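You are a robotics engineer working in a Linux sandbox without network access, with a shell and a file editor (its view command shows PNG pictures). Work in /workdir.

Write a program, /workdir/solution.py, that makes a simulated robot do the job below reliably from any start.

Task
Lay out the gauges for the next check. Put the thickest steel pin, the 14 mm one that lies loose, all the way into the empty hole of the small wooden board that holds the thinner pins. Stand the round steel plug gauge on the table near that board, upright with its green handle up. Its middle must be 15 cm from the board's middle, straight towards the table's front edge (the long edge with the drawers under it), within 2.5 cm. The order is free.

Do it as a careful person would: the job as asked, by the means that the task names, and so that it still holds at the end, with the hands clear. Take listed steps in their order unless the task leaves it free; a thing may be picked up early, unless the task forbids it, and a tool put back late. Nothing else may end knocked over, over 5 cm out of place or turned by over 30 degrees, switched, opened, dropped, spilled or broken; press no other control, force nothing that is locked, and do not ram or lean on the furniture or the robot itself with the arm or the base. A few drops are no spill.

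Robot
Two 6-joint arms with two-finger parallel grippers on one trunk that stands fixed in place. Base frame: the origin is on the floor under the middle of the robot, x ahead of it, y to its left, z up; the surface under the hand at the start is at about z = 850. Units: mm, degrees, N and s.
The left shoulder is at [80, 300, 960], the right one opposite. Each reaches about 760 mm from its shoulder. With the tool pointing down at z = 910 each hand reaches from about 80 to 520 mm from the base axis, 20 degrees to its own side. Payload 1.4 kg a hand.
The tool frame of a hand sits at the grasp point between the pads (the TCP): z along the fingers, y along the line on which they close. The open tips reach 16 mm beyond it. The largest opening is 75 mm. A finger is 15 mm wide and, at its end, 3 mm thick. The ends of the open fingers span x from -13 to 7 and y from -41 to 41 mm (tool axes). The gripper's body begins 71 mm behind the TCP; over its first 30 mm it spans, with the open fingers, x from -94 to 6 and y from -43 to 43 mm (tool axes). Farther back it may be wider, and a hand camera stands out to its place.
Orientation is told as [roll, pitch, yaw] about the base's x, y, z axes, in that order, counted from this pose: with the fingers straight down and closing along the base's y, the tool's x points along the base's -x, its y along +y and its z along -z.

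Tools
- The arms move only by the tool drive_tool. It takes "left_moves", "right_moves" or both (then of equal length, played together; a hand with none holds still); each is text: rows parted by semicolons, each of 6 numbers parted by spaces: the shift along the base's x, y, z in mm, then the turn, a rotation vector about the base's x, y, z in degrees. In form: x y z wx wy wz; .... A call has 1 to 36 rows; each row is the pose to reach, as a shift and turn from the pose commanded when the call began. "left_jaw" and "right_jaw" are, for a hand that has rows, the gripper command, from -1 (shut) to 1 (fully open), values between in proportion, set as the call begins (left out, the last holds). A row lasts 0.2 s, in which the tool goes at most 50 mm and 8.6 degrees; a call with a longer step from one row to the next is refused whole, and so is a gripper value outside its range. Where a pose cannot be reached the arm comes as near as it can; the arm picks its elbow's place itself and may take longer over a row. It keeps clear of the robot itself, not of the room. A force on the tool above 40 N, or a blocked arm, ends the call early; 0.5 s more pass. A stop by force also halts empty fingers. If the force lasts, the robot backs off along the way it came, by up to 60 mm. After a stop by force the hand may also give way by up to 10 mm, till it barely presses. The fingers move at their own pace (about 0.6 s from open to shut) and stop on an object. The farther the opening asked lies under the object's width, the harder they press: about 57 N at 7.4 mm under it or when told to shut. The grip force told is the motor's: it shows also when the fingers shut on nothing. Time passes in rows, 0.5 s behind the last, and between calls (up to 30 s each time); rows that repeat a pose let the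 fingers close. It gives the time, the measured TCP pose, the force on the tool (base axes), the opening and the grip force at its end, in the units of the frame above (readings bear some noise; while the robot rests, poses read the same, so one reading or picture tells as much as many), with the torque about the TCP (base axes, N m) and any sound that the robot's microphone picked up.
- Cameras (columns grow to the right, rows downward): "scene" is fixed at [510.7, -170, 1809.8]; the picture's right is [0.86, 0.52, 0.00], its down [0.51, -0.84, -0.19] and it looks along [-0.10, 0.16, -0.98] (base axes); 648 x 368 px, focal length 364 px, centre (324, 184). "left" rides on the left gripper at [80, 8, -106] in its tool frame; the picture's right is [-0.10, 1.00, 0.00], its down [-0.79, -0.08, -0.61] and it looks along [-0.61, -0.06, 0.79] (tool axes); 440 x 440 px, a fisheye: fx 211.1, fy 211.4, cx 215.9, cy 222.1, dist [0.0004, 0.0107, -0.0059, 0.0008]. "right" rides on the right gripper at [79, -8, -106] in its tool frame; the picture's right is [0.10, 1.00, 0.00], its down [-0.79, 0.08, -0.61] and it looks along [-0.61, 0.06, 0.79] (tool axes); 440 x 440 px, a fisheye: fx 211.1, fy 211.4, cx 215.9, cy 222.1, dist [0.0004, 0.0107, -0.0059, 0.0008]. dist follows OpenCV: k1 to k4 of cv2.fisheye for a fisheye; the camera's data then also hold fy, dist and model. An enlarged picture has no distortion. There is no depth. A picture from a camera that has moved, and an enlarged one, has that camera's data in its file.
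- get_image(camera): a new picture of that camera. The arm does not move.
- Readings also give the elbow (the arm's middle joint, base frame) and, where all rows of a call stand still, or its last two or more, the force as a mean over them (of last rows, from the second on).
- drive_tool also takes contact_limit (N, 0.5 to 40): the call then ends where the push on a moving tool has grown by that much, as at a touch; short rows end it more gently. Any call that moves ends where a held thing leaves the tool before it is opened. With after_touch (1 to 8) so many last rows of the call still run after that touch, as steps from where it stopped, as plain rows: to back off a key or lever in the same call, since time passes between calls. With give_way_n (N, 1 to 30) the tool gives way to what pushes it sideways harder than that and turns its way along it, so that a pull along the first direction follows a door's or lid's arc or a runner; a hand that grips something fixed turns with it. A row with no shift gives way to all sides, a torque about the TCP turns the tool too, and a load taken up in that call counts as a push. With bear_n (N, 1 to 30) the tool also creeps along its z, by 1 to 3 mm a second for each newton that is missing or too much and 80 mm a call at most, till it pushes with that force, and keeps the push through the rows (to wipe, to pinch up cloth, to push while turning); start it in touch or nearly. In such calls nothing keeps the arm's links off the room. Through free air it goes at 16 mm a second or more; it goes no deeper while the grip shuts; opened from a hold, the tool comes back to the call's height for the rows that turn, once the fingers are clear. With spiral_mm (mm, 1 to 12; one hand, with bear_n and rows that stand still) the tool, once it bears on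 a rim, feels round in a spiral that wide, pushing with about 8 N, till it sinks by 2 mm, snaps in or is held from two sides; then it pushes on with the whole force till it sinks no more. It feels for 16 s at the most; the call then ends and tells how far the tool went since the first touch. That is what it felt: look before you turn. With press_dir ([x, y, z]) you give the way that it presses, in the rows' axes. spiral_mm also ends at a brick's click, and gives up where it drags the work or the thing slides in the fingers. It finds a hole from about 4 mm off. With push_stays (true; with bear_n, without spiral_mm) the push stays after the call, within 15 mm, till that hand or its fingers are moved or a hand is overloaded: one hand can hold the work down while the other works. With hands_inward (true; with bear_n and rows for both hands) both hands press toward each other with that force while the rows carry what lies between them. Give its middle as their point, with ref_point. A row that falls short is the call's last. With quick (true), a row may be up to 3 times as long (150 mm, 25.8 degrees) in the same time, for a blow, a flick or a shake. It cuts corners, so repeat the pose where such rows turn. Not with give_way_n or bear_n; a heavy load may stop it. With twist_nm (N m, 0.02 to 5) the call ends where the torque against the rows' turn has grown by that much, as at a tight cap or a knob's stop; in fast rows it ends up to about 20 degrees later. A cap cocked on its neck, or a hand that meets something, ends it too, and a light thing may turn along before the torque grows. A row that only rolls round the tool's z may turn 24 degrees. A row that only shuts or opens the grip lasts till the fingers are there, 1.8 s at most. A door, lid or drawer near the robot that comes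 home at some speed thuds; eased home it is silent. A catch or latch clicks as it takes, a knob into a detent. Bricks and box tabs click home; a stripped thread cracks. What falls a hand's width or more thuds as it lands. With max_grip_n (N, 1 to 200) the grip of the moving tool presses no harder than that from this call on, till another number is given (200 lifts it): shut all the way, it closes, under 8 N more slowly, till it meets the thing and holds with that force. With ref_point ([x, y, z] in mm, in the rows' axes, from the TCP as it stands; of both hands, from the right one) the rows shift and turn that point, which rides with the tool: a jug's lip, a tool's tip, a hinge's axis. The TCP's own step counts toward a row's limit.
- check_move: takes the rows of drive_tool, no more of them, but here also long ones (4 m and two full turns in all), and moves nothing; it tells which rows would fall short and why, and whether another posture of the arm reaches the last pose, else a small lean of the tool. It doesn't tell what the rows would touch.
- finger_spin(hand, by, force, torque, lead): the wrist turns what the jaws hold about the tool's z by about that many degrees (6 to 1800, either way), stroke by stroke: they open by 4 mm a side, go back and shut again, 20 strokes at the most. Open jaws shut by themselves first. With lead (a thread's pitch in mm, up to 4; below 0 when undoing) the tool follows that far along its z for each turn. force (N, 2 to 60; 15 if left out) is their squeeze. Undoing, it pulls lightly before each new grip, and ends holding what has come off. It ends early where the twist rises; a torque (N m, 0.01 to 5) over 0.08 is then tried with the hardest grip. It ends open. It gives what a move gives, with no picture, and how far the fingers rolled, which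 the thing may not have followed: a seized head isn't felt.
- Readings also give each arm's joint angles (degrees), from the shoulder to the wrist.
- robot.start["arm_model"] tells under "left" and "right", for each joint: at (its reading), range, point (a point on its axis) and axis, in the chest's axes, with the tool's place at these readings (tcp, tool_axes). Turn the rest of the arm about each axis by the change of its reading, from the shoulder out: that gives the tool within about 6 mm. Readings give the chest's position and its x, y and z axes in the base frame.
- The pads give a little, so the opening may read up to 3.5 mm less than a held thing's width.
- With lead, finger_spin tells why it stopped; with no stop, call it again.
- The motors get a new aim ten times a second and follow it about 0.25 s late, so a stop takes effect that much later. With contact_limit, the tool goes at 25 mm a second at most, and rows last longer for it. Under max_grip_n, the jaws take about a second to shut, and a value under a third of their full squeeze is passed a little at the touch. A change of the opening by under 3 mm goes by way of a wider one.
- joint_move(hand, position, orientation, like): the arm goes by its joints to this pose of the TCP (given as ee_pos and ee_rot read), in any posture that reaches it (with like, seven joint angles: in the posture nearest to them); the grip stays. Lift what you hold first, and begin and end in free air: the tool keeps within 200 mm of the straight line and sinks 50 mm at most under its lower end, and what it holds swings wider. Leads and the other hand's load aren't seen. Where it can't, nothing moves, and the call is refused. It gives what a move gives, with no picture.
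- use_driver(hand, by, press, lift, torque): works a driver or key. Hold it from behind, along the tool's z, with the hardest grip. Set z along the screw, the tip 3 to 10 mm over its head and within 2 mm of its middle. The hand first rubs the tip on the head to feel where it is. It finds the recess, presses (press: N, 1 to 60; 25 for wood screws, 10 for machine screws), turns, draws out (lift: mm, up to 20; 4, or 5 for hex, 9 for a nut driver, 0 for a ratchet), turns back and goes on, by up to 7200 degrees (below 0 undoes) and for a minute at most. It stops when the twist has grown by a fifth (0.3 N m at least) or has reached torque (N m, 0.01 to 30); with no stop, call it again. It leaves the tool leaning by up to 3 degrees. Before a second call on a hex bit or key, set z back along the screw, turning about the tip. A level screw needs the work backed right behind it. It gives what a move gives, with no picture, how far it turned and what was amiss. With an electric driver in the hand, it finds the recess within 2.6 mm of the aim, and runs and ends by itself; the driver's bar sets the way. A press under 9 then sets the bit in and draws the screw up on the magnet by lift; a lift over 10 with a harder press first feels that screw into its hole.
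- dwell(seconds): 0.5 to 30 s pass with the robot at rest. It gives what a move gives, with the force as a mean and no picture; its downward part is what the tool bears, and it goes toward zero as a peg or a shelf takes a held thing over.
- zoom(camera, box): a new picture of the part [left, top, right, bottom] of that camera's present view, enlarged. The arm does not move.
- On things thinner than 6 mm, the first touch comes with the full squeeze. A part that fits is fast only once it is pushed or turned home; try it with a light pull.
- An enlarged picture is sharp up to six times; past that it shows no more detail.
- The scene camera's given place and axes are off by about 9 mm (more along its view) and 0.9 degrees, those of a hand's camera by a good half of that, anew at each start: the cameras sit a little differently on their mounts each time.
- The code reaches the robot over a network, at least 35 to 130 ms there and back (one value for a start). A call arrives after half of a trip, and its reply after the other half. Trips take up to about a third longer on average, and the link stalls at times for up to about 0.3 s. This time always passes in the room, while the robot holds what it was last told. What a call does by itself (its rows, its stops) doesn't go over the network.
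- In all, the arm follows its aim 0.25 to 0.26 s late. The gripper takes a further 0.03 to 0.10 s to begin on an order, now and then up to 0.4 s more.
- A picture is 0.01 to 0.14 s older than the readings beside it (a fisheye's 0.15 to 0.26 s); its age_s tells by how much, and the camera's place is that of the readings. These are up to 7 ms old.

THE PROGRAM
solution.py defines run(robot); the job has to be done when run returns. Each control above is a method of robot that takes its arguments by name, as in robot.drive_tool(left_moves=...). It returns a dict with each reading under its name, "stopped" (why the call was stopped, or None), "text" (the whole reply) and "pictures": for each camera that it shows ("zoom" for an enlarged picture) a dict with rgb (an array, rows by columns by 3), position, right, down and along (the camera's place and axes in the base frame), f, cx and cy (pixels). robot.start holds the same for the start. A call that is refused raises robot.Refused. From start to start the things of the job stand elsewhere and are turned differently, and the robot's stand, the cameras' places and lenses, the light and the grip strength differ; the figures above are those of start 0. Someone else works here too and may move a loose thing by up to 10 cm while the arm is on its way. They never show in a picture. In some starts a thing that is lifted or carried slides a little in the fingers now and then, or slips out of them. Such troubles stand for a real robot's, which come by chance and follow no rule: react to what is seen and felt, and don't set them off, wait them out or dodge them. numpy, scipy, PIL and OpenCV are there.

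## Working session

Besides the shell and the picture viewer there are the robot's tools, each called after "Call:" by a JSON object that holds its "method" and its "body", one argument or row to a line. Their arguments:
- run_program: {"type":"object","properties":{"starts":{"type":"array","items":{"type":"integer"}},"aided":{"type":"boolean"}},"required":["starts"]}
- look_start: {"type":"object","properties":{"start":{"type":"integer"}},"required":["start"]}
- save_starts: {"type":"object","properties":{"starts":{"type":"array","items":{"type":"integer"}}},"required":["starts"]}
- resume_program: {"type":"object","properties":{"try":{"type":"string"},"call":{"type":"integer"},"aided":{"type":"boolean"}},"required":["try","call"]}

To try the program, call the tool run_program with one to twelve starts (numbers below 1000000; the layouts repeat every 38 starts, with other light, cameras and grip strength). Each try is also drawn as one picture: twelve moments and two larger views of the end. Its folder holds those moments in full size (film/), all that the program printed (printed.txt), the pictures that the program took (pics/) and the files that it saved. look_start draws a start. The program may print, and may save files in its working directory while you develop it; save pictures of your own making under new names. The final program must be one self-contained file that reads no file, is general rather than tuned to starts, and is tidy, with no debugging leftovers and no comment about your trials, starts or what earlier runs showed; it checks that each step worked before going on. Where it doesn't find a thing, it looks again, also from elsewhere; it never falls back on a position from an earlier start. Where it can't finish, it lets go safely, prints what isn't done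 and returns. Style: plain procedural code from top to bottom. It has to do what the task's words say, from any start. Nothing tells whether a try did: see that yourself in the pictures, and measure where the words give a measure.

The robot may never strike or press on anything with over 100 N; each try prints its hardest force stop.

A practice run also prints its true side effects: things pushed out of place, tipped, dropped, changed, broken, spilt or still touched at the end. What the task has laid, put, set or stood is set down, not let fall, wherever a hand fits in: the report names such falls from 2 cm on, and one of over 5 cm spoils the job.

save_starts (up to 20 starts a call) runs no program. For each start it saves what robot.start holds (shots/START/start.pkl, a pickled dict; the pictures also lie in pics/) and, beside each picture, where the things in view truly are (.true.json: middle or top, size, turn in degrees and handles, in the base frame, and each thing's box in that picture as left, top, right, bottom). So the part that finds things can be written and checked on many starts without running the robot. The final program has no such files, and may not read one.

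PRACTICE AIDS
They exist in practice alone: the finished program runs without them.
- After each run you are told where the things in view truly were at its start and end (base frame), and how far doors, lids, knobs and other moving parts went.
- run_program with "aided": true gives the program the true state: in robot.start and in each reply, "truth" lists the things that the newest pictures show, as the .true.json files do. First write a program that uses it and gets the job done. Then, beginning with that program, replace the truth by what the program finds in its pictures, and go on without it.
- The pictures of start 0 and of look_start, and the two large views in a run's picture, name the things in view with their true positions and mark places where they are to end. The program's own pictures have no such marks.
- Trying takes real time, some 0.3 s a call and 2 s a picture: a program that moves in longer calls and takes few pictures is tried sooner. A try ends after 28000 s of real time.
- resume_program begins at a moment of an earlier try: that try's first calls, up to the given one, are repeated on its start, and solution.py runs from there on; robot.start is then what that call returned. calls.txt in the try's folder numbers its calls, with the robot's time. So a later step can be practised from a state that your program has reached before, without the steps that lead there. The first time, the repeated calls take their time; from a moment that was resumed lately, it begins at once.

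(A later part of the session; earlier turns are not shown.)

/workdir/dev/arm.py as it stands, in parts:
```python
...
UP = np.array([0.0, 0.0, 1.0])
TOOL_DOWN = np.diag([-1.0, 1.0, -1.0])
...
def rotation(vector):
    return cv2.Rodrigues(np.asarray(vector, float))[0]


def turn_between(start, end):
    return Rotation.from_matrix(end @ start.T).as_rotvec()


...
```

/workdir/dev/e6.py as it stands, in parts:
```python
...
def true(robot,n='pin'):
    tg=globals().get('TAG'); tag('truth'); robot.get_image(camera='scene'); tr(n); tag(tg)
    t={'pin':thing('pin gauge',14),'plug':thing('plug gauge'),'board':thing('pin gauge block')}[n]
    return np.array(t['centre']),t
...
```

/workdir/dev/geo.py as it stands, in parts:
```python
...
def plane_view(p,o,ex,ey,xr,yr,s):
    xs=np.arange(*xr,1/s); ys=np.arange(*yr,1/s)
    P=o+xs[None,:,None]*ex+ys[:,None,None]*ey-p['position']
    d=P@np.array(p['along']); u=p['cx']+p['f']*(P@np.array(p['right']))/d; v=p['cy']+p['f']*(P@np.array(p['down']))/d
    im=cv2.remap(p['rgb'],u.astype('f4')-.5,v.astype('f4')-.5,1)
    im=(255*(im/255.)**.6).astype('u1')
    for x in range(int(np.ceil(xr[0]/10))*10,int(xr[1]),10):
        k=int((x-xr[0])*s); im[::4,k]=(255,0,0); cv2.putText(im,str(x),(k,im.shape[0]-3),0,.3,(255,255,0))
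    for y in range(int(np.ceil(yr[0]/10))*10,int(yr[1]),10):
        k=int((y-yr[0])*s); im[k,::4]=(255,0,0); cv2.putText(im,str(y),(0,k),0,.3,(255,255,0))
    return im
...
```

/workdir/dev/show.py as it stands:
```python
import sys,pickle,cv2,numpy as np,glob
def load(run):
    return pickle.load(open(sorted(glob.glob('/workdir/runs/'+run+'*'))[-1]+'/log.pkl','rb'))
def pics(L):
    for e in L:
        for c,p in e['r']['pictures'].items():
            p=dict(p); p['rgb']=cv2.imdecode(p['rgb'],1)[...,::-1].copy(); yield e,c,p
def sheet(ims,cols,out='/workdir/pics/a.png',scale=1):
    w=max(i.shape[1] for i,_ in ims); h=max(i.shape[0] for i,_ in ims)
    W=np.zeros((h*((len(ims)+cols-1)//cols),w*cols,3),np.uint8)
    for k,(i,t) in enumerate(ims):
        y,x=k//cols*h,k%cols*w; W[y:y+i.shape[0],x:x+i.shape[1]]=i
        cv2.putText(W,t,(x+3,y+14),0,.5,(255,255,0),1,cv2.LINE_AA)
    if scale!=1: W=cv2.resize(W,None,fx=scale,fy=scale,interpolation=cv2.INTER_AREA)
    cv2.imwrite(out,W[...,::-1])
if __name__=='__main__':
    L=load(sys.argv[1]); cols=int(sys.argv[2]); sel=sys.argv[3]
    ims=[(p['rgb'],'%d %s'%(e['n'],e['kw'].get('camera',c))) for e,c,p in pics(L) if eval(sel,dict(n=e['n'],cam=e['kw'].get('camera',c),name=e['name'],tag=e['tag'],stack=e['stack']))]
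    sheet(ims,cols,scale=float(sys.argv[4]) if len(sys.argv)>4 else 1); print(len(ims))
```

View /workdir/pics/a.png

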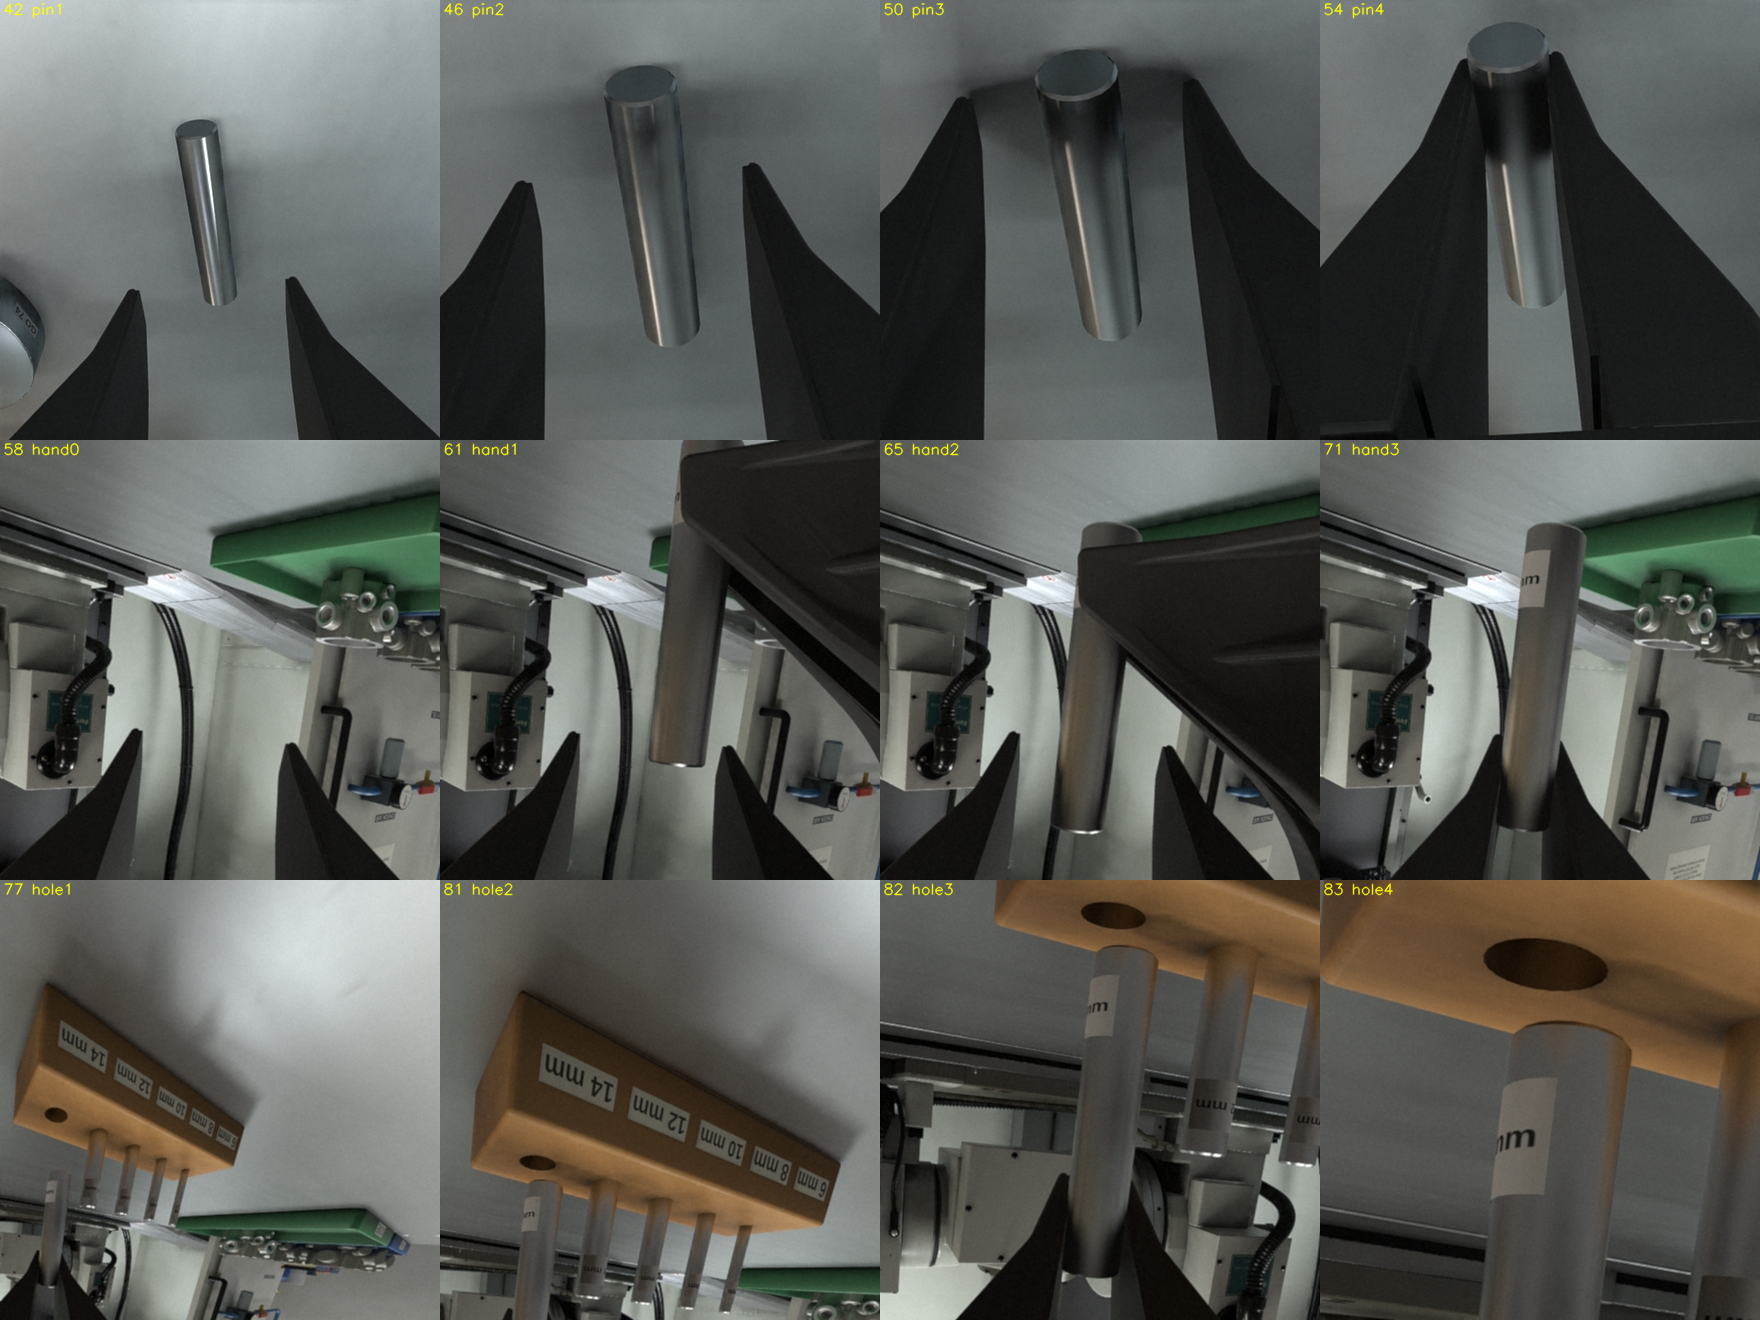

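```bash
cd /workdir; sed -i "s#glob.glob('/workdir/runs/'+run+'\*')#glob.glob('/workdir/runs/'+run) or glob.glob('/workdir/runs/'+run+'*')#; s#sorted(glob.glob('/workdir/runs/'+run) or glob.glob('/workdir/runs/'+run+'\*'))#sorted(glob.glob('/workdir/runs/'+run) or glob.glob('/workdir/runs/'+run+'*'))#" dev/show.py; python3 - <<'E'
import sys; sys.path.insert(0,'dev')
from show import *
ims=[]
for s in (1,9):
    L=load('012_start%d'%s)
    a=[(p['rgb'],'%d %s'%(e['n'],e['tag'])) for e,c,p in pics(L) if e['name']=='zoom' and e['tag'] in ('cal','plug1','plug2','plug3')]
    ims+=[a[0]]+a[-3:]
sheet(ims,4)
ims=[]
for s in (1,9,14):
    L=load('012_start%d'%s)
    ims+=[(p['rgb'],'%d %s'%(e['n'],e['tag'])) for e,c,p in pics(L) if e['name']=='zoom' and e['tag'] in ('sboard','splug','spin')]
sheet(ims,3,'/workdir/pics/b.png',.85)
E
```

```text
(no output)
```

View /workdir/pics/a.png

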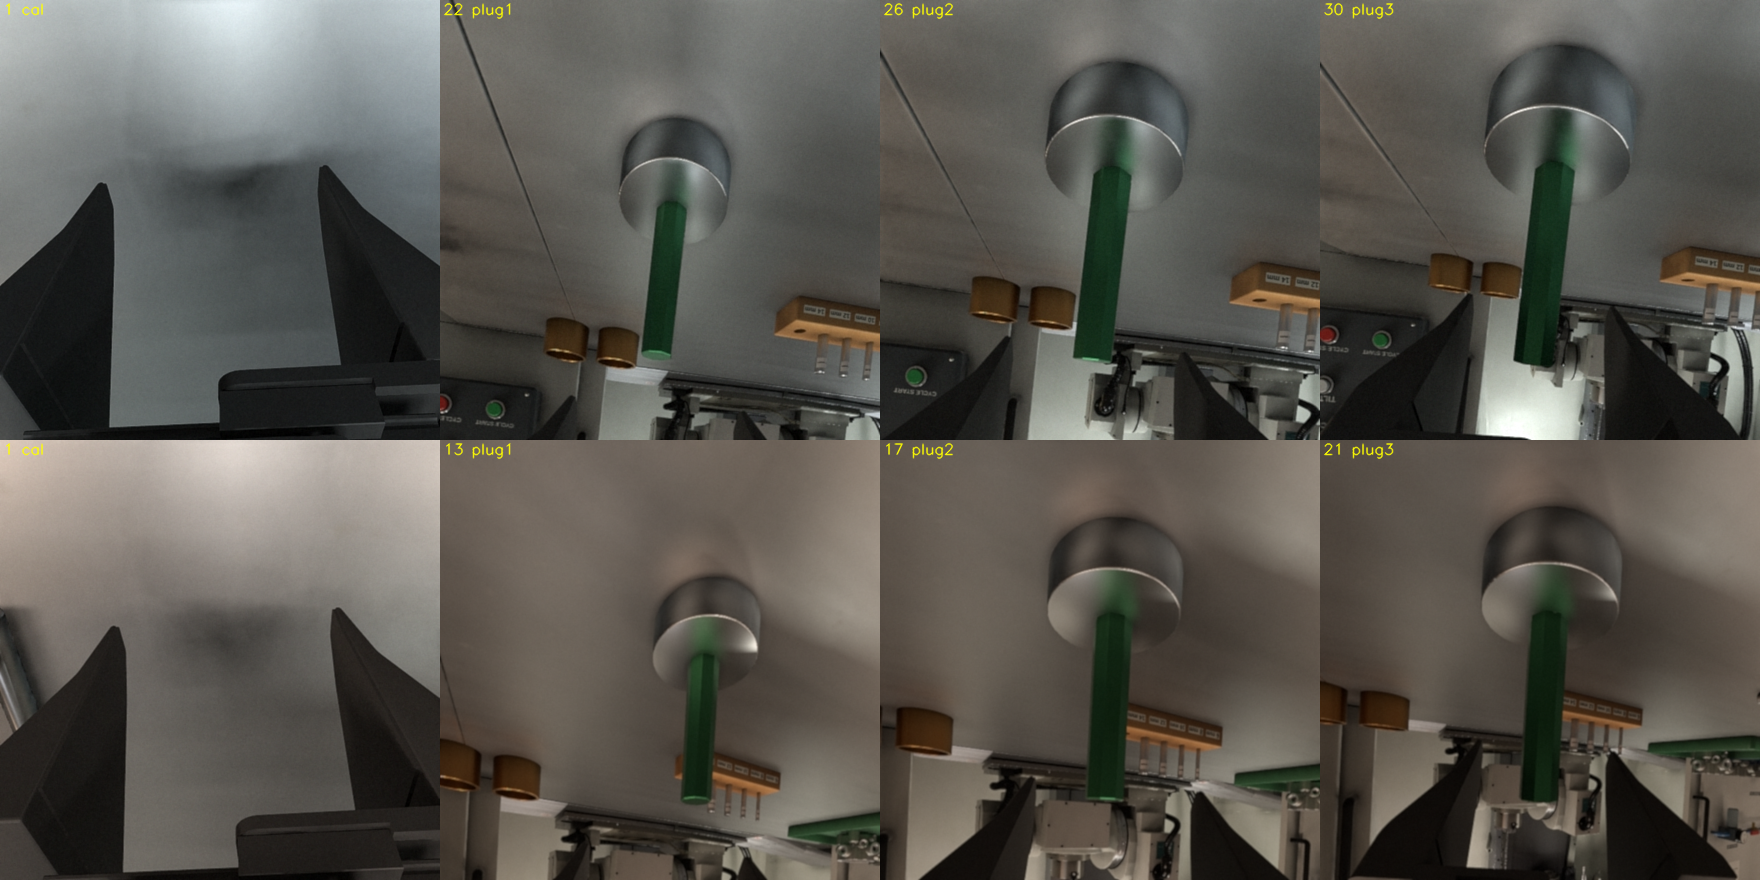

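View /workdir/pics/b.png

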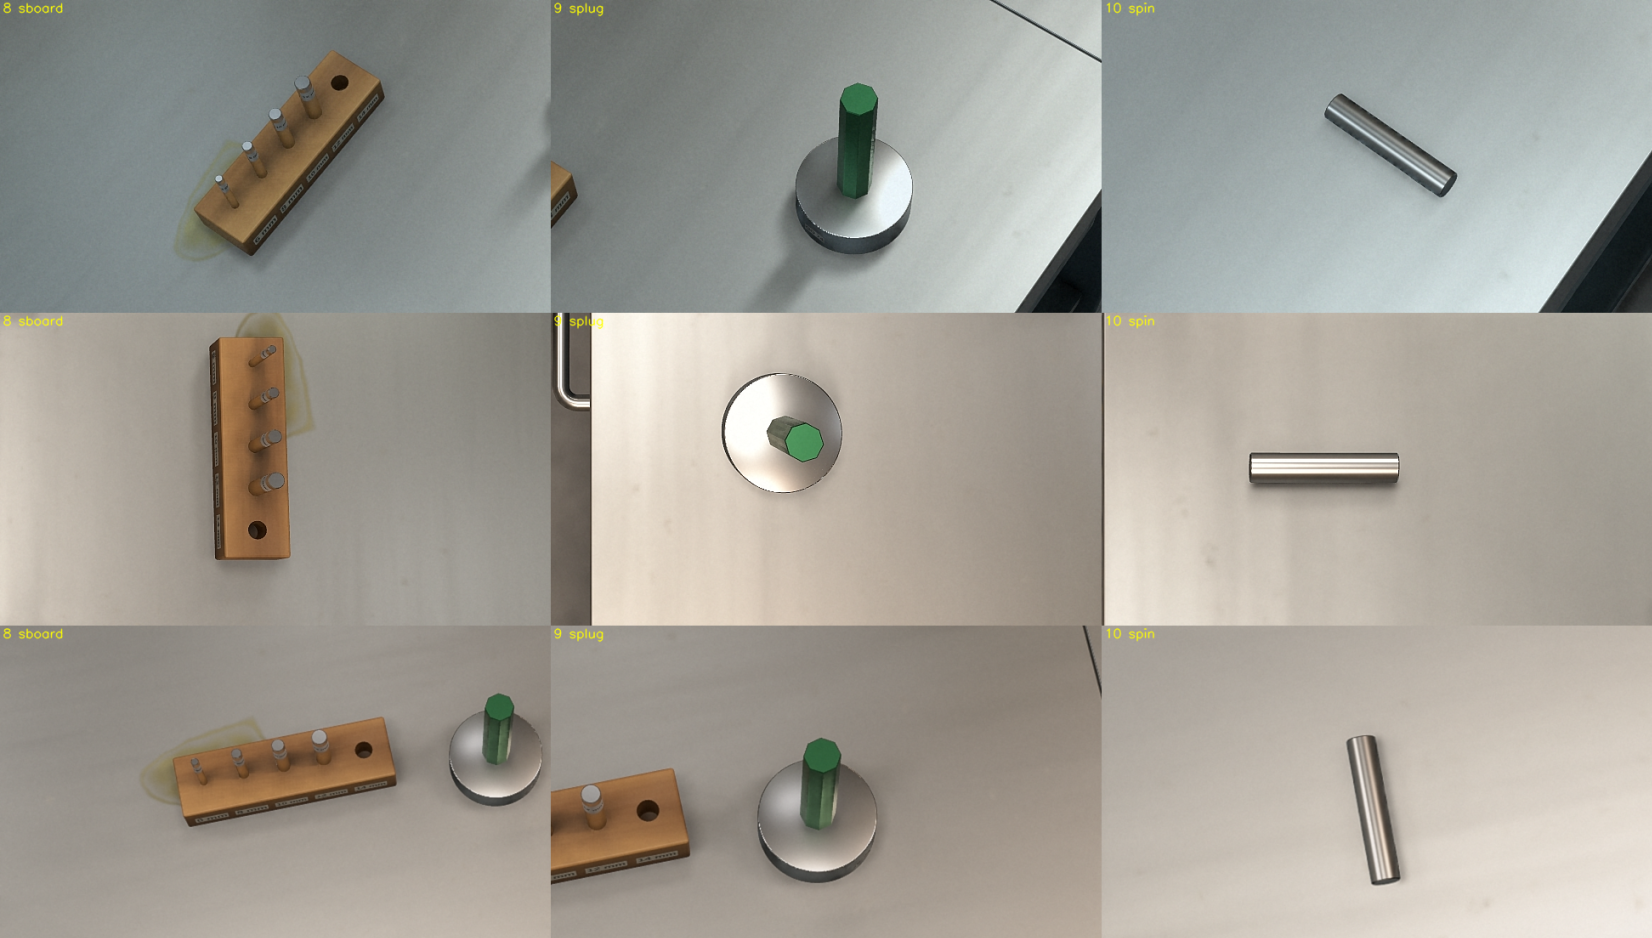

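```bash
cd /workdir/dev; cat > fit.py <<'E'

def unit(vectors):
    return vectors / np.linalg.norm(vectors, axis=-1, keepdims=True)


def project(camera, points):
    offset = np.asarray(points, float) - camera['position']
    depth = np.maximum(offset @ camera['along'], 1e-3)
    return np.stack([camera['cx'] - 0.5 + camera['f'] * (offset @ camera['right']) / depth,
                     camera['cy'] - 0.5 + camera['f'] * (offset @ camera['down']) / depth], -1)


def stroke(points, inner, eye, rounding=0.0):
    """An edge as rows of a point and the outward normal of the plane in which the eye sees it."""
    normals = unit(np.cross(np.gradient(points, axis=0), points - eye))
    normals *= np.sign(np.sum(normals * (points - inner), 1))[:, None]
    return np.c_[points + rounding * normals, normals]


def line(start, end, count):
    return np.linspace(start, end, 2 * count + 1)[1::2]


def ring(radius, height, first, last, count):
    angles = line(first, last, count)
    return np.c_[radius * np.cos(angles), radius * np.sin(angles), np.full(count, height)]


def cylinder(eye, radius, low, high, rounding, sides, ends):
    """The outline of a cylinder round z; sides and ends give the number of points on each part."""
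    facing, half = np.arctan2(eye[1], eye[0]), np.arccos(min(radius / np.hypot(eye[0], eye[1]), 1))
    strokes = []
    for angle in (facing - half, facing + half) if half > 0.3 else ():
        foot = radius * np.array([np.cos(angle), np.sin(angle), 0])
        strokes.append(stroke(line(foot + (low + 2) * UP, foot + (high - 2) * UP, sides), (low + high) / 2 * UP, eye))
    for height, seen, count in ((low + rounding, eye[2] < low, ends[0]), (high - rounding, eye[2] > high, ends[1])):
        if count and (seen or half > 0.3):
            arc = (facing + half, facing + 2 * np.pi - half) if seen else (facing - half, facing + half)
            strokes.append(stroke(ring(radius - rounding, height, *arc, count), (low + high) / 2 * UP, eye, rounding))
    return np.vstack(strokes)


def pin_outline(eye):
    return cylinder(eye, PIN_RADIUS, -PIN_HALF, PIN_HALF, 0.9, 24, (14, 14))


def plug_outline(eye):
    rim = stroke(ring(DISC_RADIUS - 0.5, DISC_HEIGHT, 0, 2 * np.pi, 50), DISC_HEIGHT * UP, eye)
    return np.vstack([rim, cylinder(eye, DISC_RADIUS, 0, DISC_HEIGHT, 1.0, 6, (20, 0)),
                      cylinder(eye, HANDLE_RADIUS, DISC_HEIGHT, PLUG_HEIGHT, 0.0, 24, (0, 14))])


def board_outline(eye):
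    core, middle = BOARD_HALF - BOARD_ROUNDING, -BOARD_HALF[2] * UP
    strokes = [stroke(ring(HOLE_RADIUS, 0, 0, 2 * np.pi, 30) + HOLE, HOLE, eye)]
    for along in range(3):
        for signs in ((-1, -1), (-1, 1), (1, -1), (1, 1)):
            start, end = core * np.insert(signs, along, -1), core * np.insert(signs, along, 1)
            faces = np.delete((eye - middle - start) * np.sign(start) > BOARD_ROUNDING, along)
            if faces.sum() == 1:
                strokes.append(stroke(middle + line(start, end, int(core[along] / 3) + 4), middle, eye, BOARD_ROUNDING))
    return np.vstack(strokes)


def finger_outline(eye, gap):
    strokes = []
    for side in (-1, 1):
        corners = np.array([[-21.8, 0, -4], [-5, 0, 16], [5, 2, 16], [6, 6.5, -14]]) * [1, side, 1] + [0, side * gap / 2, 0]
        strokes += [stroke(line(a, b, count), corners.mean(0), eye) for a, b, count in zip(corners, corners[1:], (16, 6, 16))]
    return np.vstack(strokes)


def slopes(picture, background=None):
    colour = cv2.cvtColor(picture['rgb'], cv2.COLOR_RGB2Lab).astype(np.float32)
    if background:
        colour -= cv2.cvtColor(background['rgb'], cv2.COLOR_RGB2Lab)
    down, right = np.gradient(cv2.GaussianBlur(colour * np.float32([1, 1.5, 1.5]), (0, 0), 1.1), axis=(0, 1))
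    return right, down


def edge_field(right, down):
    """Edge directions as doubled angles, of length 1 on clear edges and near 0 on faint ones."""
    strength = (right ** 2 + down ** 2).sum(2)
    doubled = np.dstack([(right ** 2 - down ** 2).sum(2), (2 * right * down).sum(2)])
    return doubled / (strength + FAINT ** 2)[..., None]


def search(picture, field, outline, place, axes, spread):
    """The pose near the guess whose outline lies best on the picture's edges, from coarse to fine."""
    edges = outline((picture['position'] - place) @ axes)
    scale = picture['f'] / ((place - picture['position']) @ picture['along'])
    lever = np.c_[edges[:, 3:], np.cross(edges[:, :3], edges[:, 3:])] * spread * scale
    grip = lever.T @ lever / len(lever)
    random = np.random.default_rng(0)
    poses = random.normal(size=(5000, 6))
    for blur in np.geomspace(np.clip(np.sqrt(grip.trace()) / 5, 2, 9), 1.2, 6):
        sharp = np.pad(cv2.GaussianBlur(field, (0, 0), blur) - cv2.GaussianBlur(field, (0, 0), 3 * blur), ((1, 1), (1, 1), (0, 0)))
        turns = (axes @ Rotation.from_rotvec(poses[:, 3:] * spread[3:]).as_matrix()).transpose(0, 2, 1)
        pixels = project(picture, edges[:, :3] @ turns + (place + (poses[:, :3] * spread[:3]) @ axes.T)[:, None])
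        columns, rows = np.clip(np.rint(pixels) + 1, 0, np.array(sharp.shape[1::-1]) - 1).astype(int).transpose(2, 0, 1)
        normals = edges[:, 3:] @ turns
        doubled = (normals @ picture['right'] + 1j * (normals @ picture['down'])) ** 2
        score = np.mean(sharp[rows, columns, 0] * doubled.real + sharp[rows, columns, 1] * doubled.imag, 1)
        best = poses[np.argsort(-score * np.exp(-np.sum(poses ** 2, 1) / 150))[:60]]
        step = np.linalg.cholesky(np.linalg.inv(grip / blur ** 2 + 4 * np.eye(6)))
        poses = np.vstack([best, np.repeat(best, 30, 0) + random.normal(size=(1800, 6)) @ step.T * 0.7])
    return best[0] * spread


def refine(picture, right, down, outline, place, axes, spread, pose):
    """Least squares on the edges found across the outline; also the share of the outline that was seen."""
    for reach in (6, 5, 4, 3, 3, 3):
        now, now_axes = place + axes @ pose[:3], axes @ rotation(pose[3:])
        edges = outline((picture['position'] - now) @ now_axes)
        arms, normals = edges[:, :3] @ now_axes.T, edges[:, 3:] @ now_axes.T
        across = np.c_[normals @ picture['right'], normals @ picture['down']]
        size = np.linalg.norm(across, axis=1) * ((now + arms - picture['position']) @ picture['along']) / picture['f']
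        across, steps = unit(across), np.arange(-reach - 1, reach + 1.1, 0.5)
        profile = 0
        for slide in (-2, 0, 2):
            spots = (project(picture, now + arms) + slide * across[:, ::-1] * [1, -1])[:, None] + steps[:, None] * across[:, None]
            dx, dy = (cv2.remap(slope, spots.astype(np.float32), None, cv2.INTER_CUBIC) for slope in (right, down))
            profile = profile + (dx * across[:, 0, None, None] + dy * across[:, 1, None, None]) / 3
        profile = np.linalg.norm(profile, axis=2)
        before, middle, after = profile[:, :-2], profile[:, 1:-1], profile[:, 2:]
        peaks = (middle > before) & (middle >= after) & (middle > np.maximum(0.4 * middle.max(1, keepdims=True), 0.7 * FAINT))
        pick = np.arange(len(peaks)), np.argmax(peaks * np.arange(1, peaks.shape[1] + 1), 1)
        bend = np.minimum(before[pick] - 2 * middle[pick] + after[pick], -1e-6)
        offset = steps[pick[1] + 1] + 0.25 * np.clip((before[pick] - after[pick]) / bend, -1, 1)
        clear = peaks[pick] * middle[pick] ** 2 / (middle[pick] ** 2 + FAINT ** 2)
        lever = np.c_[normals @ axes, np.cross(arms, normals) @ axes] / size[:, None]
        change = np.zeros(6)
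        for _ in range(4):
            agree = clear / (1 + ((offset - lever @ change) / (reach / 4)) ** 2)
            change = np.linalg.solve(lever.T @ (lever * agree[:, None]) / 4 + np.diag(spread ** -2), lever.T @ (agree * offset) / 4 - pose / spread ** 2)
        pose = pose + change
    seen = np.mean(clear * (np.abs(offset - lever @ change) < 1.5))
    return place + axes @ pose[:3], axes @ rotation(pose[3:]), seen


def fit(picture, outline, place, axes, shift, turn, background=None):
    """Fit a thing whose guessed pose is uncertain by shift (mm) and turn (degrees) along its own axes."""
    place, spread = np.array(place, float), np.r_[shift, np.radians(turn)]
    right, down = slopes(picture, background)
    pose = search(picture, edge_field(right, down), outline, place, axes, spread)
    return refine(picture, right, down, outline, place, axes, spread, pose)
E
cat > const.py <<'E'
TABLE = 850.0
PIN_RADIUS, PIN_HALF = 7.0, 35.0
DISC_RADIUS, DISC_HEIGHT, HANDLE_RADIUS, PLUG_HEIGHT = 37.0, 32.0, 11.0, 125.0
BOARD_HALF, BOARD_ROUNDING = np.array([25.0, 85.0, 15.0]), 2.0
HOLE, HOLE_RADIUS = np.array([0.0, -64.0, 0.0]), 7.3
FAINT = 1.5
E
cat > off.py <<'E'
import sys,time; sys.path.insert(0,'/workdir/dev')
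from show import *
for f in ('arm','const','fit'): exec(open('/workdir/dev/%s.py'%f).read())
np.set_printoptions(precision=1,suppress=True,linewidth=200)
def arr(p):
    p=dict(p)
    for k in ('position','right','down','along'): p[k]=np.array(p[k],float)
    return p
def draw(p,outline,P,A,col=(255,0,0),im=None,s=1):
    if im is None: im=cv2.resize((255*(p['rgb']/255.)**.75).astype('u1'),None,fx=s,fy=s,interpolation=cv2.INTER_CUBIC)
    e=outline((p['position']-P)@A)
    for u,v in project(p,e[:,:3]@A.T+P): cv2.circle(im,(int(((u+.5)*s-.5)*16),int(((v+.5)*s-.5)*16)),14,col,-1,cv2.LINE_AA,4)
    return im
def truth_at(L,n,name):
    key={'pin':('pin gauge',14),'plug':('plug gauge',None),'board':('pin gauge block',None)}[name]; best=None
    for e in L:
        for t in e['r'].get('truth') or []:
            if t['name']==key[0] and (key[1] is None or t['size'][0]==key[1]):
                d=e['n']-n if e['n']>=n else (n-e['n'])*3
                if best is None or d<best[0]: best=(d,t)
    return best[1]
def pose_at(L,n,h):
    for e in L[::-1]:
        if e['n']<=n and h+'_ee_pos' in e['r']:
            r=e['r']; return np.array(r[h+'_ee_pos']),Rotation.from_euler('xyz',r[h+'_ee_rot'],degrees=True).as_matrix()@TOOL_DOWN,r[h+'_finger_gap']
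def lying(yaw):
    u=np.array([np.cos(np.radians(yaw)),np.sin(np.radians(yaw)),0]); return np.c_[np.cross(UP,u),UP,u]
def rz(yaw): return rotation(np.radians(yaw)*UP)
RUNS=['012_start%d'%s for s in (1,3,5,9,11,14,22,26)]
E
cat > t1.py <<'E'
exec(open('/workdir/dev/off.py').read())
rng=np.random.default_rng(1); ims=[]
for run in RUNS:
    L=load(run); out=[]
    for e,c,p in pics(L):
        if e['name']!='zoom': continue
        p=arr(p); tg=e['tag']; t0=time.time()
        if tg in('sboard',):
            t=truth_at(L,e['n'],'board'); T=np.array(t['centre'])+[0,0,15]; o=board_outline; A0=np.eye(3)
            P,A,q=fit(p,o,T+rng.normal(size=3)*[8,8,0],rz(rng.normal()*4),[15,15,4],[.5,.5,6])
        elif tg in('splug','plug1','plug2','plug3'):
            t=truth_at(L,e['n'],'plug'); T=np.array(t['centre'])*[1,1,0]+[0,0,850]; o=plug_outline; A0=np.eye(3)
            P,A,q=fit(p,o,T+rng.normal(size=3)*[8,8,0],A0,[15,15,4] if tg=='splug' else [18,18,10],[.5,.5,.01] if tg=='splug' else [4,4,.01])
        elif tg in('spin','pin1','pin2','pin3'):
            t=truth_at(L,e['n'],'pin'); T=np.array(t['centre']); o=pin_outline; A0=lying(t['yaw']+90)
            P,A,q=fit(p,o,T+rng.normal(size=3)*[8,8,0],lying(t['yaw']+90+rng.normal()*4),[15,4,15] if tg=='spin' else [18,8,18],[.5,6,.01] if tg=='spin' else [4,6,.01])
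        elif tg=='cal':
            h=e['kw']['camera']; T,A0,gap=pose_at(L,e['n'],h); o=lambda eye: finger_outline(eye,gap)
            P,A,q=fit(p,o,T,A0,[6,6,6],[.01,.01,.01])
        else: continue
        out.append('%s %s q%.2f'%(tg,(P-T)@(A0 if tg=='cal' else np.eye(3)),q)); ims.append((draw(p,o,P,A),'%s %s %.2f'%(run[9:],tg,q),tg))
    print(run,'; '.join(out),'%.2fs'%(time.time()-t0))
pickle.dump(ims,open('/tmp/ims.pkl','wb'))
E
python3 t1.py
```

```text
012_start1 cal [ 3.7 -1.9  5.8] q0.97; cal [ 6.6  1.4 -5.4] q0.89; sboard [ -6.9 -14.6  -6.2] q0.94; splug [-11.8  -7.   -3.8] q0.72; spin [ -5.7 -12.1  -4. ] q1.00; plug1 [ -9.9   8.4 -12.4] q0.63; plug2 [ -6.9   5.1 -15.3] q0.71; plug1 [-10.1   7.1 -10.5] q0.60; plug2 [-4.2  4.1 -4.9] q0.49; plug3 [ -5.2   5.1 -11.7] q0.54; pin1 [-1.5  0.1 -5.5] q0.98; pin2 [-1.3 -0.7 -5.4] q0.96; pin3 [-0.7 -1.2 -6. ] q0.86 0.01s
012_start3 cal [ 3.2 -3.2 -0.3] q0.88; cal [-7.1  0.2  2.5] q0.94; sboard [-21.7 -12.4  -5.1] q0.95; splug [-22.6 -14.2  -3.4] q0.48; spin [-23.  -14.9  -2.2] q0.97; plug1 [ 9.9 -4.1 -8.6] q0.69; plug2 [ 16.5  -1.5 -10.3] q0.59; plug3 [13.9 -5.2 -6.6] q0.55 0.22s
012_start5 cal [ 7.6 -0.4 -3.4] q0.94; cal [ 8.6  1.4 -9.2] q0.92; sboard [-7.3  3.2 -9.7] q0.87; splug [-11.8   6.6  -4.5] q0.45; spin [-7.7  0.7 -3.9] q0.85; plug1 [-6.6  4.4 -2. ] q0.59; plug2 [-8.5  3.6 -2.3] q0.50; plug3 [-8.   3.5 -2.1] q0.55; pin1 [-7.6  4.5  0.7] q0.97; pin2 [-5.4  2.2  1. ] q0.94; pin3 [-5.3  0.8  1. ] q0.75; pin1 [-2.6  7.6  1.7] q0.89; pin2 [-3.   6.5  1.1] q0.95; pin3 [-3.4  4.6  1.7] q0.91 0.01s
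012_start9 cal [2.3 1.8 5.5] q0.96; cal [ 1.9  6.5 -1.1] q0.90; sboard [-12.9  19.7  -4.8] q0.99; splug [-13.1  20.7  -3.6] q0.76; spin [-12.3  17.8  -0.2] q0.56; plug1 [ -4.4   3.1 -13.3] q0.70; plug2 [ -0.5   3.5 -12.7] q0.52; plug3 [  1.3   2.2 -12.1] q0.51; pin1 [ 1.6  0.5 -4.6] q0.97; pin2 [ 1.5 -0.1 -4.7] q0.93; pin3 [ 0.5 -0.5 -4.6] q0.81 0.01s
012_start11 cal [ 1.5  5.8 -7.9] q0.95; cal [ 3.2 -4.2  1.5] q0.94; sboard [11.1 10.2 -5.3] q0.96; splug [ 7.4 16.1 -4.1] q0.63; spin [10.7 10.  -3.5] q1.00; plug1 [17.5 -0.2 32.6] q0.53; plug1 [13.5 -9.8 19.1] q0.42; plug2 [17.2 -9.7 34.1] q0.44; plug3 [ 8.2 -5.2 27.6] q0.66; pin1 [ 0.8 -1.1  9.7] q0.96; pin2 [-1.5  0.2  9.8] q0.90; pin3 [7.5 2.3 8.5] q0.67 0.01s
012_start14 cal [ 3.   0.7 -6.1] q0.89; cal [2.6 0.8 5.4] q0.94; sboard [-2.1 -1.2 -2.5] q0.99; splug [-7.   0.3 -0.3] q0.73; spin [-1.4  0.2 -1.1] q1.00; plug1 [ -2.    6.3 -21.3] q0.70; plug2 [  0.7   5.3 -19.4] q0.56; plug3 [ 2.   4.7 -9.7] q0.58; pin1 [ 1.1 -3.   9.5] q0.96; pin2 [ 5.3 -3.2  7.6] q0.86; pin3 [ 7.9 -1.8  6.8] q0.70 0.01s
012_start22 cal [ 2.9  0.1 -5.8] q0.89; cal [ 1.2 -3.2  3.3] q0.97; sboard [-5.7  5.3 -4.3] q0.98; splug [-9.5  8.4 -3.8] q0.73; spin [-4.9  6.5 -1.4] q1.00; plug1 [9.7 5.1 7. ] q0.54; plug2 [15.1  3.2  4.6] q0.64; plug3 [9.5 4.5 3.4] q0.53; pin1 [-4.3 -2.5  3.4] q0.97; pin2 [ 40.8 -41.    7.3] q0.05; pin1 [-0.5 -2.3  6.4] q0.70; pin2 [-0.4 -2.3  4.8] q0.80; pin3 [-0.3 -1.6  5.3] q0.85 0.01s
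012_start26 cal [-3.2  2.1 -0.8] q0.94; cal [-9.1  1.4  8.5] q0.90; sboard [  3.2 -15.7  -8.4] q0.97; splug [ -1.4 -14.2  -3.6] q0.72; spin [  4.  -15.4  -4.1] q1.00; plug1 [16.8 19.6 10.5] q0.62; plug1 [13.4 14.1 16.2] q0.57; plug2 [13.2 17.8 14.8] q0.55; plug3 [13.4 17.2  2.5] q0.57; pin1 [ 0.6  6.9 -0.8] q0.94; pin2 [ 3.4  7.9 -0.7] q0.91; pin3 [ 4.3  8.7 -0.8] q0.88 0.01s
```

```bash
cd /workdir/dev; cat > sh.py <<'E'
import sys; from show import *
ims=pickle.load(open('/tmp/ims.pkl','rb')); cols=int(sys.argv[2]); sc=float(sys.argv[3]) if len(sys.argv)>3 else 1
sel=[(i,t) for k,(i,t,tg) in enumerate(ims) if eval(sys.argv[1])]
sheet(sel[:int(sys.argv[4]) if len(sys.argv)>4 else 12],cols,scale=sc); print(len(sel))
E
python3 sh.py "t[:2] in ('9 ','11') and tg in ('plug1','plug3','cal')" 4 1 8; python3 - <<'E'
import json
print([t for t in json.load(open('/workdir/shots/0/pics/000_scene.true.json')) if 'plug' in t['name']] if isinstance(json.load(open('/workdir/shots/0/pics/000_scene.true.json')),list) else str(json.load(open('/workdir/shots/0/pics/000_scene.true.json')))[:1500])
E
```

```text
9
{'time_s': 0.0, 'things': [{'name': 'pin gauge', 'centre': [435.0, 150.0, 857.0], 'size': [14.0, 14.0, 70.0], 'yaw': -90.0, 'tilt': 90, 'foot_top_z': [850.0, 864.0], 'box': [352, 133, 376, 150]}, {'name': '14 mm hole', 'top': [630.0, -34.0, 858.0], 'size': [14.0, 14.0], 'yaw': -90.0}, {'name': 'plug gauge', 'centre': [583.0, -250.0, 912.0], 'size': [74.0, 74.0, 125.0], 'yaw': 21.0, 'tilt': 0, 'foot_top_z': [850.0, 975.0], 'box': [320, 287, 350, 319]}, {'name': 'loading table', 'top': [690.0, 271.0, 850.0], 'size': [1204.0, 716.0], 'yaw': -90.0}, {'name': 'tool holder', 'centre': [380.0, -505.0, 937.0], 'size': [46.0, 46.0, 149.0], 'yaw': -90.0, 'tilt': 0, 'foot_top_z': [863.0,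 1012.0], 'box': [185, 345, 213, 368]}, {'name': 'tool holder rack', 'centre': [485.0, -505.0, 881.0], 'size': [290.0, 85.0, 62.0], 'yaw': 0.0, 'tilt': 0, 'foot_top_z': [850.0, 912.0], 'box': [178, 325, 271, 368]}, {'name': 'tool holder', 'centre': [520.0, -505.0, 945.0], 'size': [46.0, 46.0, 165.0], 'yaw': -90.0, 'tilt': 0, 'foot_top_z': [863.0, 1028.0]}, {'name': 'tool holder', 'centre': [590.0, -505.0, 949.0], 'size': [46.0, 46.0, 173.0], 'yaw': -90.0, 'tilt': 0, 'foot_top_z': [863.0, 1036.0]}, {'name': 'right table drawer', 'centre': [482.0, -60.0, 726.0], 'handles': [[308.0, -60.0, 745.0]], 'moves': 'slides', 'axis': [-1.0, 0.0, 0.0], 'now': 0.0, 'shut_open': [0.0, 320.0], 'box': [273, 168, 303, 214]}, {'name': 'pin gauge', 'centre': [630.0, 94.0, 893.0], 'size': [6.0, 6.0, 70.0], 'yaw': -90.0, 'til
```

View /workdir/pics/a.png

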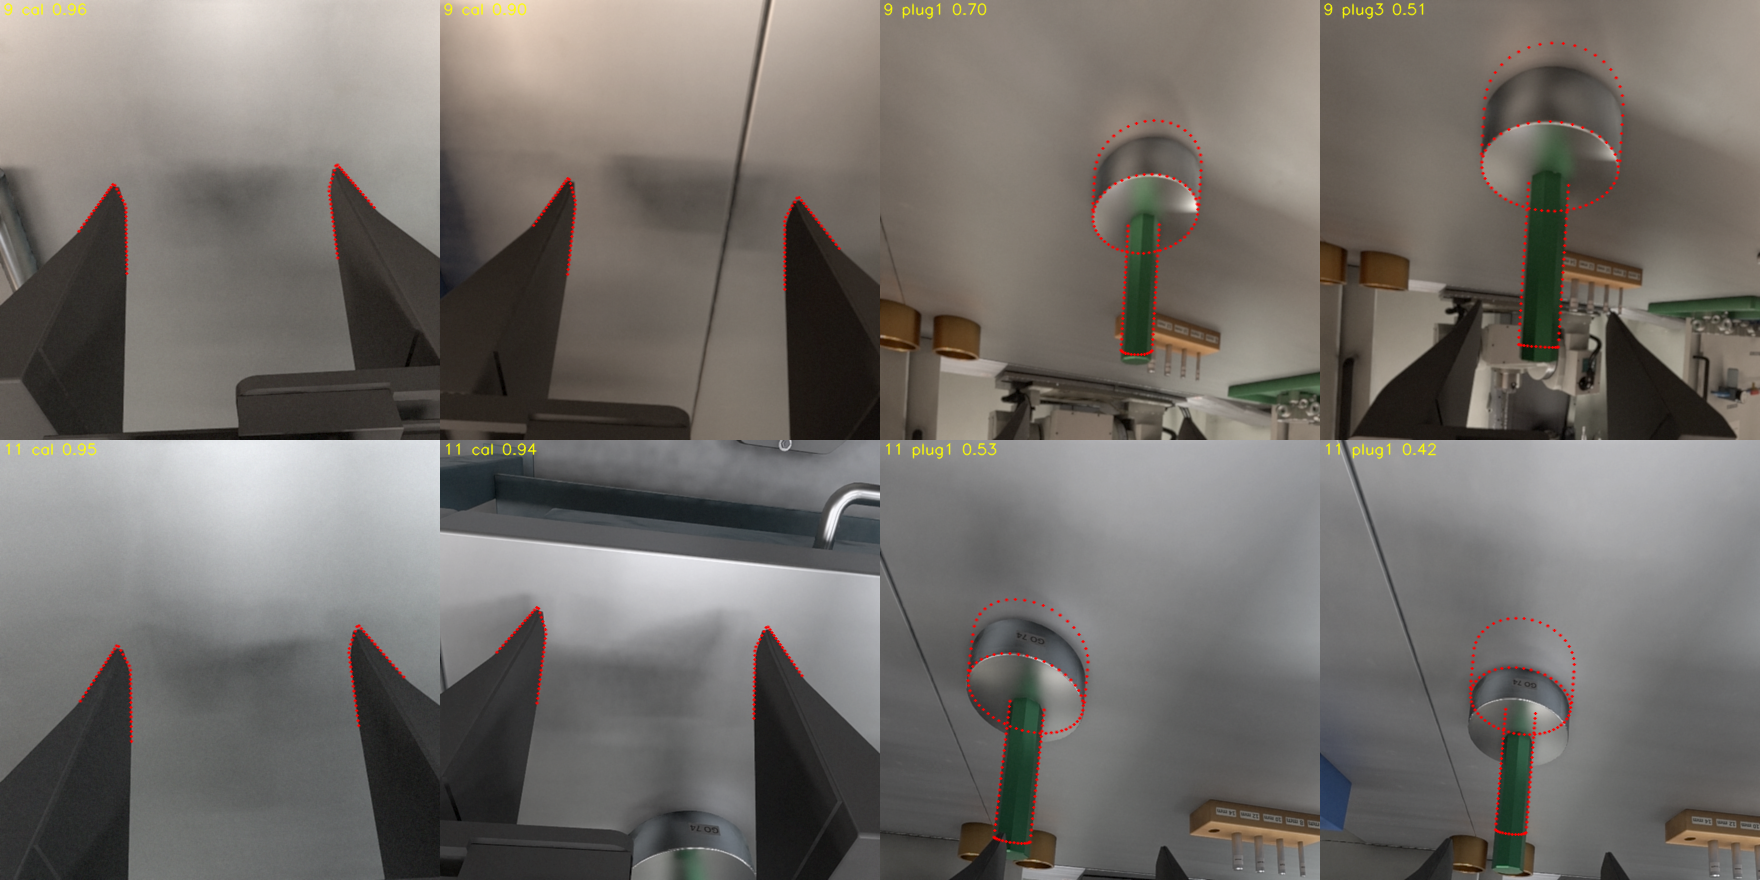

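```bash
cd /workdir/dev; cat > t2.py <<'E'
exec(open('/workdir/dev/off.py').read())
D=[]
for run in RUNS:
    L=load(run)
    for e,c,p in pics(L):
        if e['name']=='zoom' and e['tag'] in('splug','plug2','plug3'):
            t=truth_at(L,e['n'],'plug'); D.append((arr(p),e['tag'],np.array(t['centre'])*[1,1,0]+[0,0,850]))
for DISC_HEIGHT,HANDLE_RADIUS in [(18,11),(20,11),(22,11),(24,11),(26,11)]:
    qs=[fit(p,plug_outline,T,np.eye(3),[15,15,4] if tg=='splug' else [18,18,12],[.5,.5,.01] if tg=='splug' else [4,4,.01])[2] for p,tg,T in D]
    print(DISC_HEIGHT,HANDLE_RADIUS,np.mean(qs).round(3),(np.array(qs)*100).astype(int))
E
python3 t2.py; python3 - <<'E'
import json
for t in json.load(open('/workdir/shots/0/pics/000_scene.true.json'))['things']:
    if 'block' in t['name'] or 'hole' in t['name']: print(t)
E
```

```text
18 11 0.635 [70 68 53 60 60 64 59 54 64 67 70 54 65 66 52 44 70 65 69 67 66 69 73 61 66]
20 11 0.693 [77 74 64 66 67 69 57 64 68 67 73 60 66 74 61 66 81 60 72 86 64 72 80 64 68]
22 11 0.723 [81 74 57 59 66 74 73 65 70 74 75 66 70 76 76 76 89 65 74 87 65 74 80 70 59]
24 11 0.719 [87 85 64 65 63 67 65 69 65 66 76 63 65 86 71 70 89 68 69 86 64 71 87 60 63]
26 11 0.648 [80 72 59 56 63 56 57 56 63 59 78 56 56 74 67 67 83 53 57 85 56 61 86 51 57]
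{'name': '14 mm hole', 'top': [630.0, -34.0, 858.0], 'size': [14.0, 14.0], 'yaw': -90.0}
{'name': 'pin gauge block', 'centre': [630.0, 30.0, 865.0], 'size': [170.0, 50.0, 30.0], 'yaw': -90.0, 'tilt': 0, 'foot_top_z': [850.0, 880.0], 'box': [382, 183, 431, 249]}
```

```bash
cd /workdir/dev; cat > t3.py <<'E'
exec(open('/workdir/dev/off.py').read())
DISC_HEIGHT=23; ims=[]
for run in ['012_start1','012_start11','012_start3']:
    L=load(run)
    for e,c,p in pics(L):
        if e['name']=='zoom' and e['tag'] in('plug3',):
            t=truth_at(L,e['n'],'plug'); p=arr(p); T=np.array(t['centre'])*[1,1,0]+[0,0,850]
            P,A,q=fit(p,plug_outline,T,np.eye(3),[18,18,12],[4,4,.01]); print(P-T,np.degrees(turn_between(np.eye(3),A)),q)
            ims.append((draw(p,plug_outline,P,A,s=2)[:,140:740],'%.2f'%q))
sheet(ims,3)
E
python3 t3.py
```

```text
[-4.9  4.5 -3.3] [1.5 0.6 0. ] 0.6910465274901101
[ 7.5 -5.1 36.7] [ -0.8 -10.5   0. ] 0.7585512510035124
[14.4 -4.5  1.7] [-2.8 -0.8 -0. ] 0.680802473838946
```

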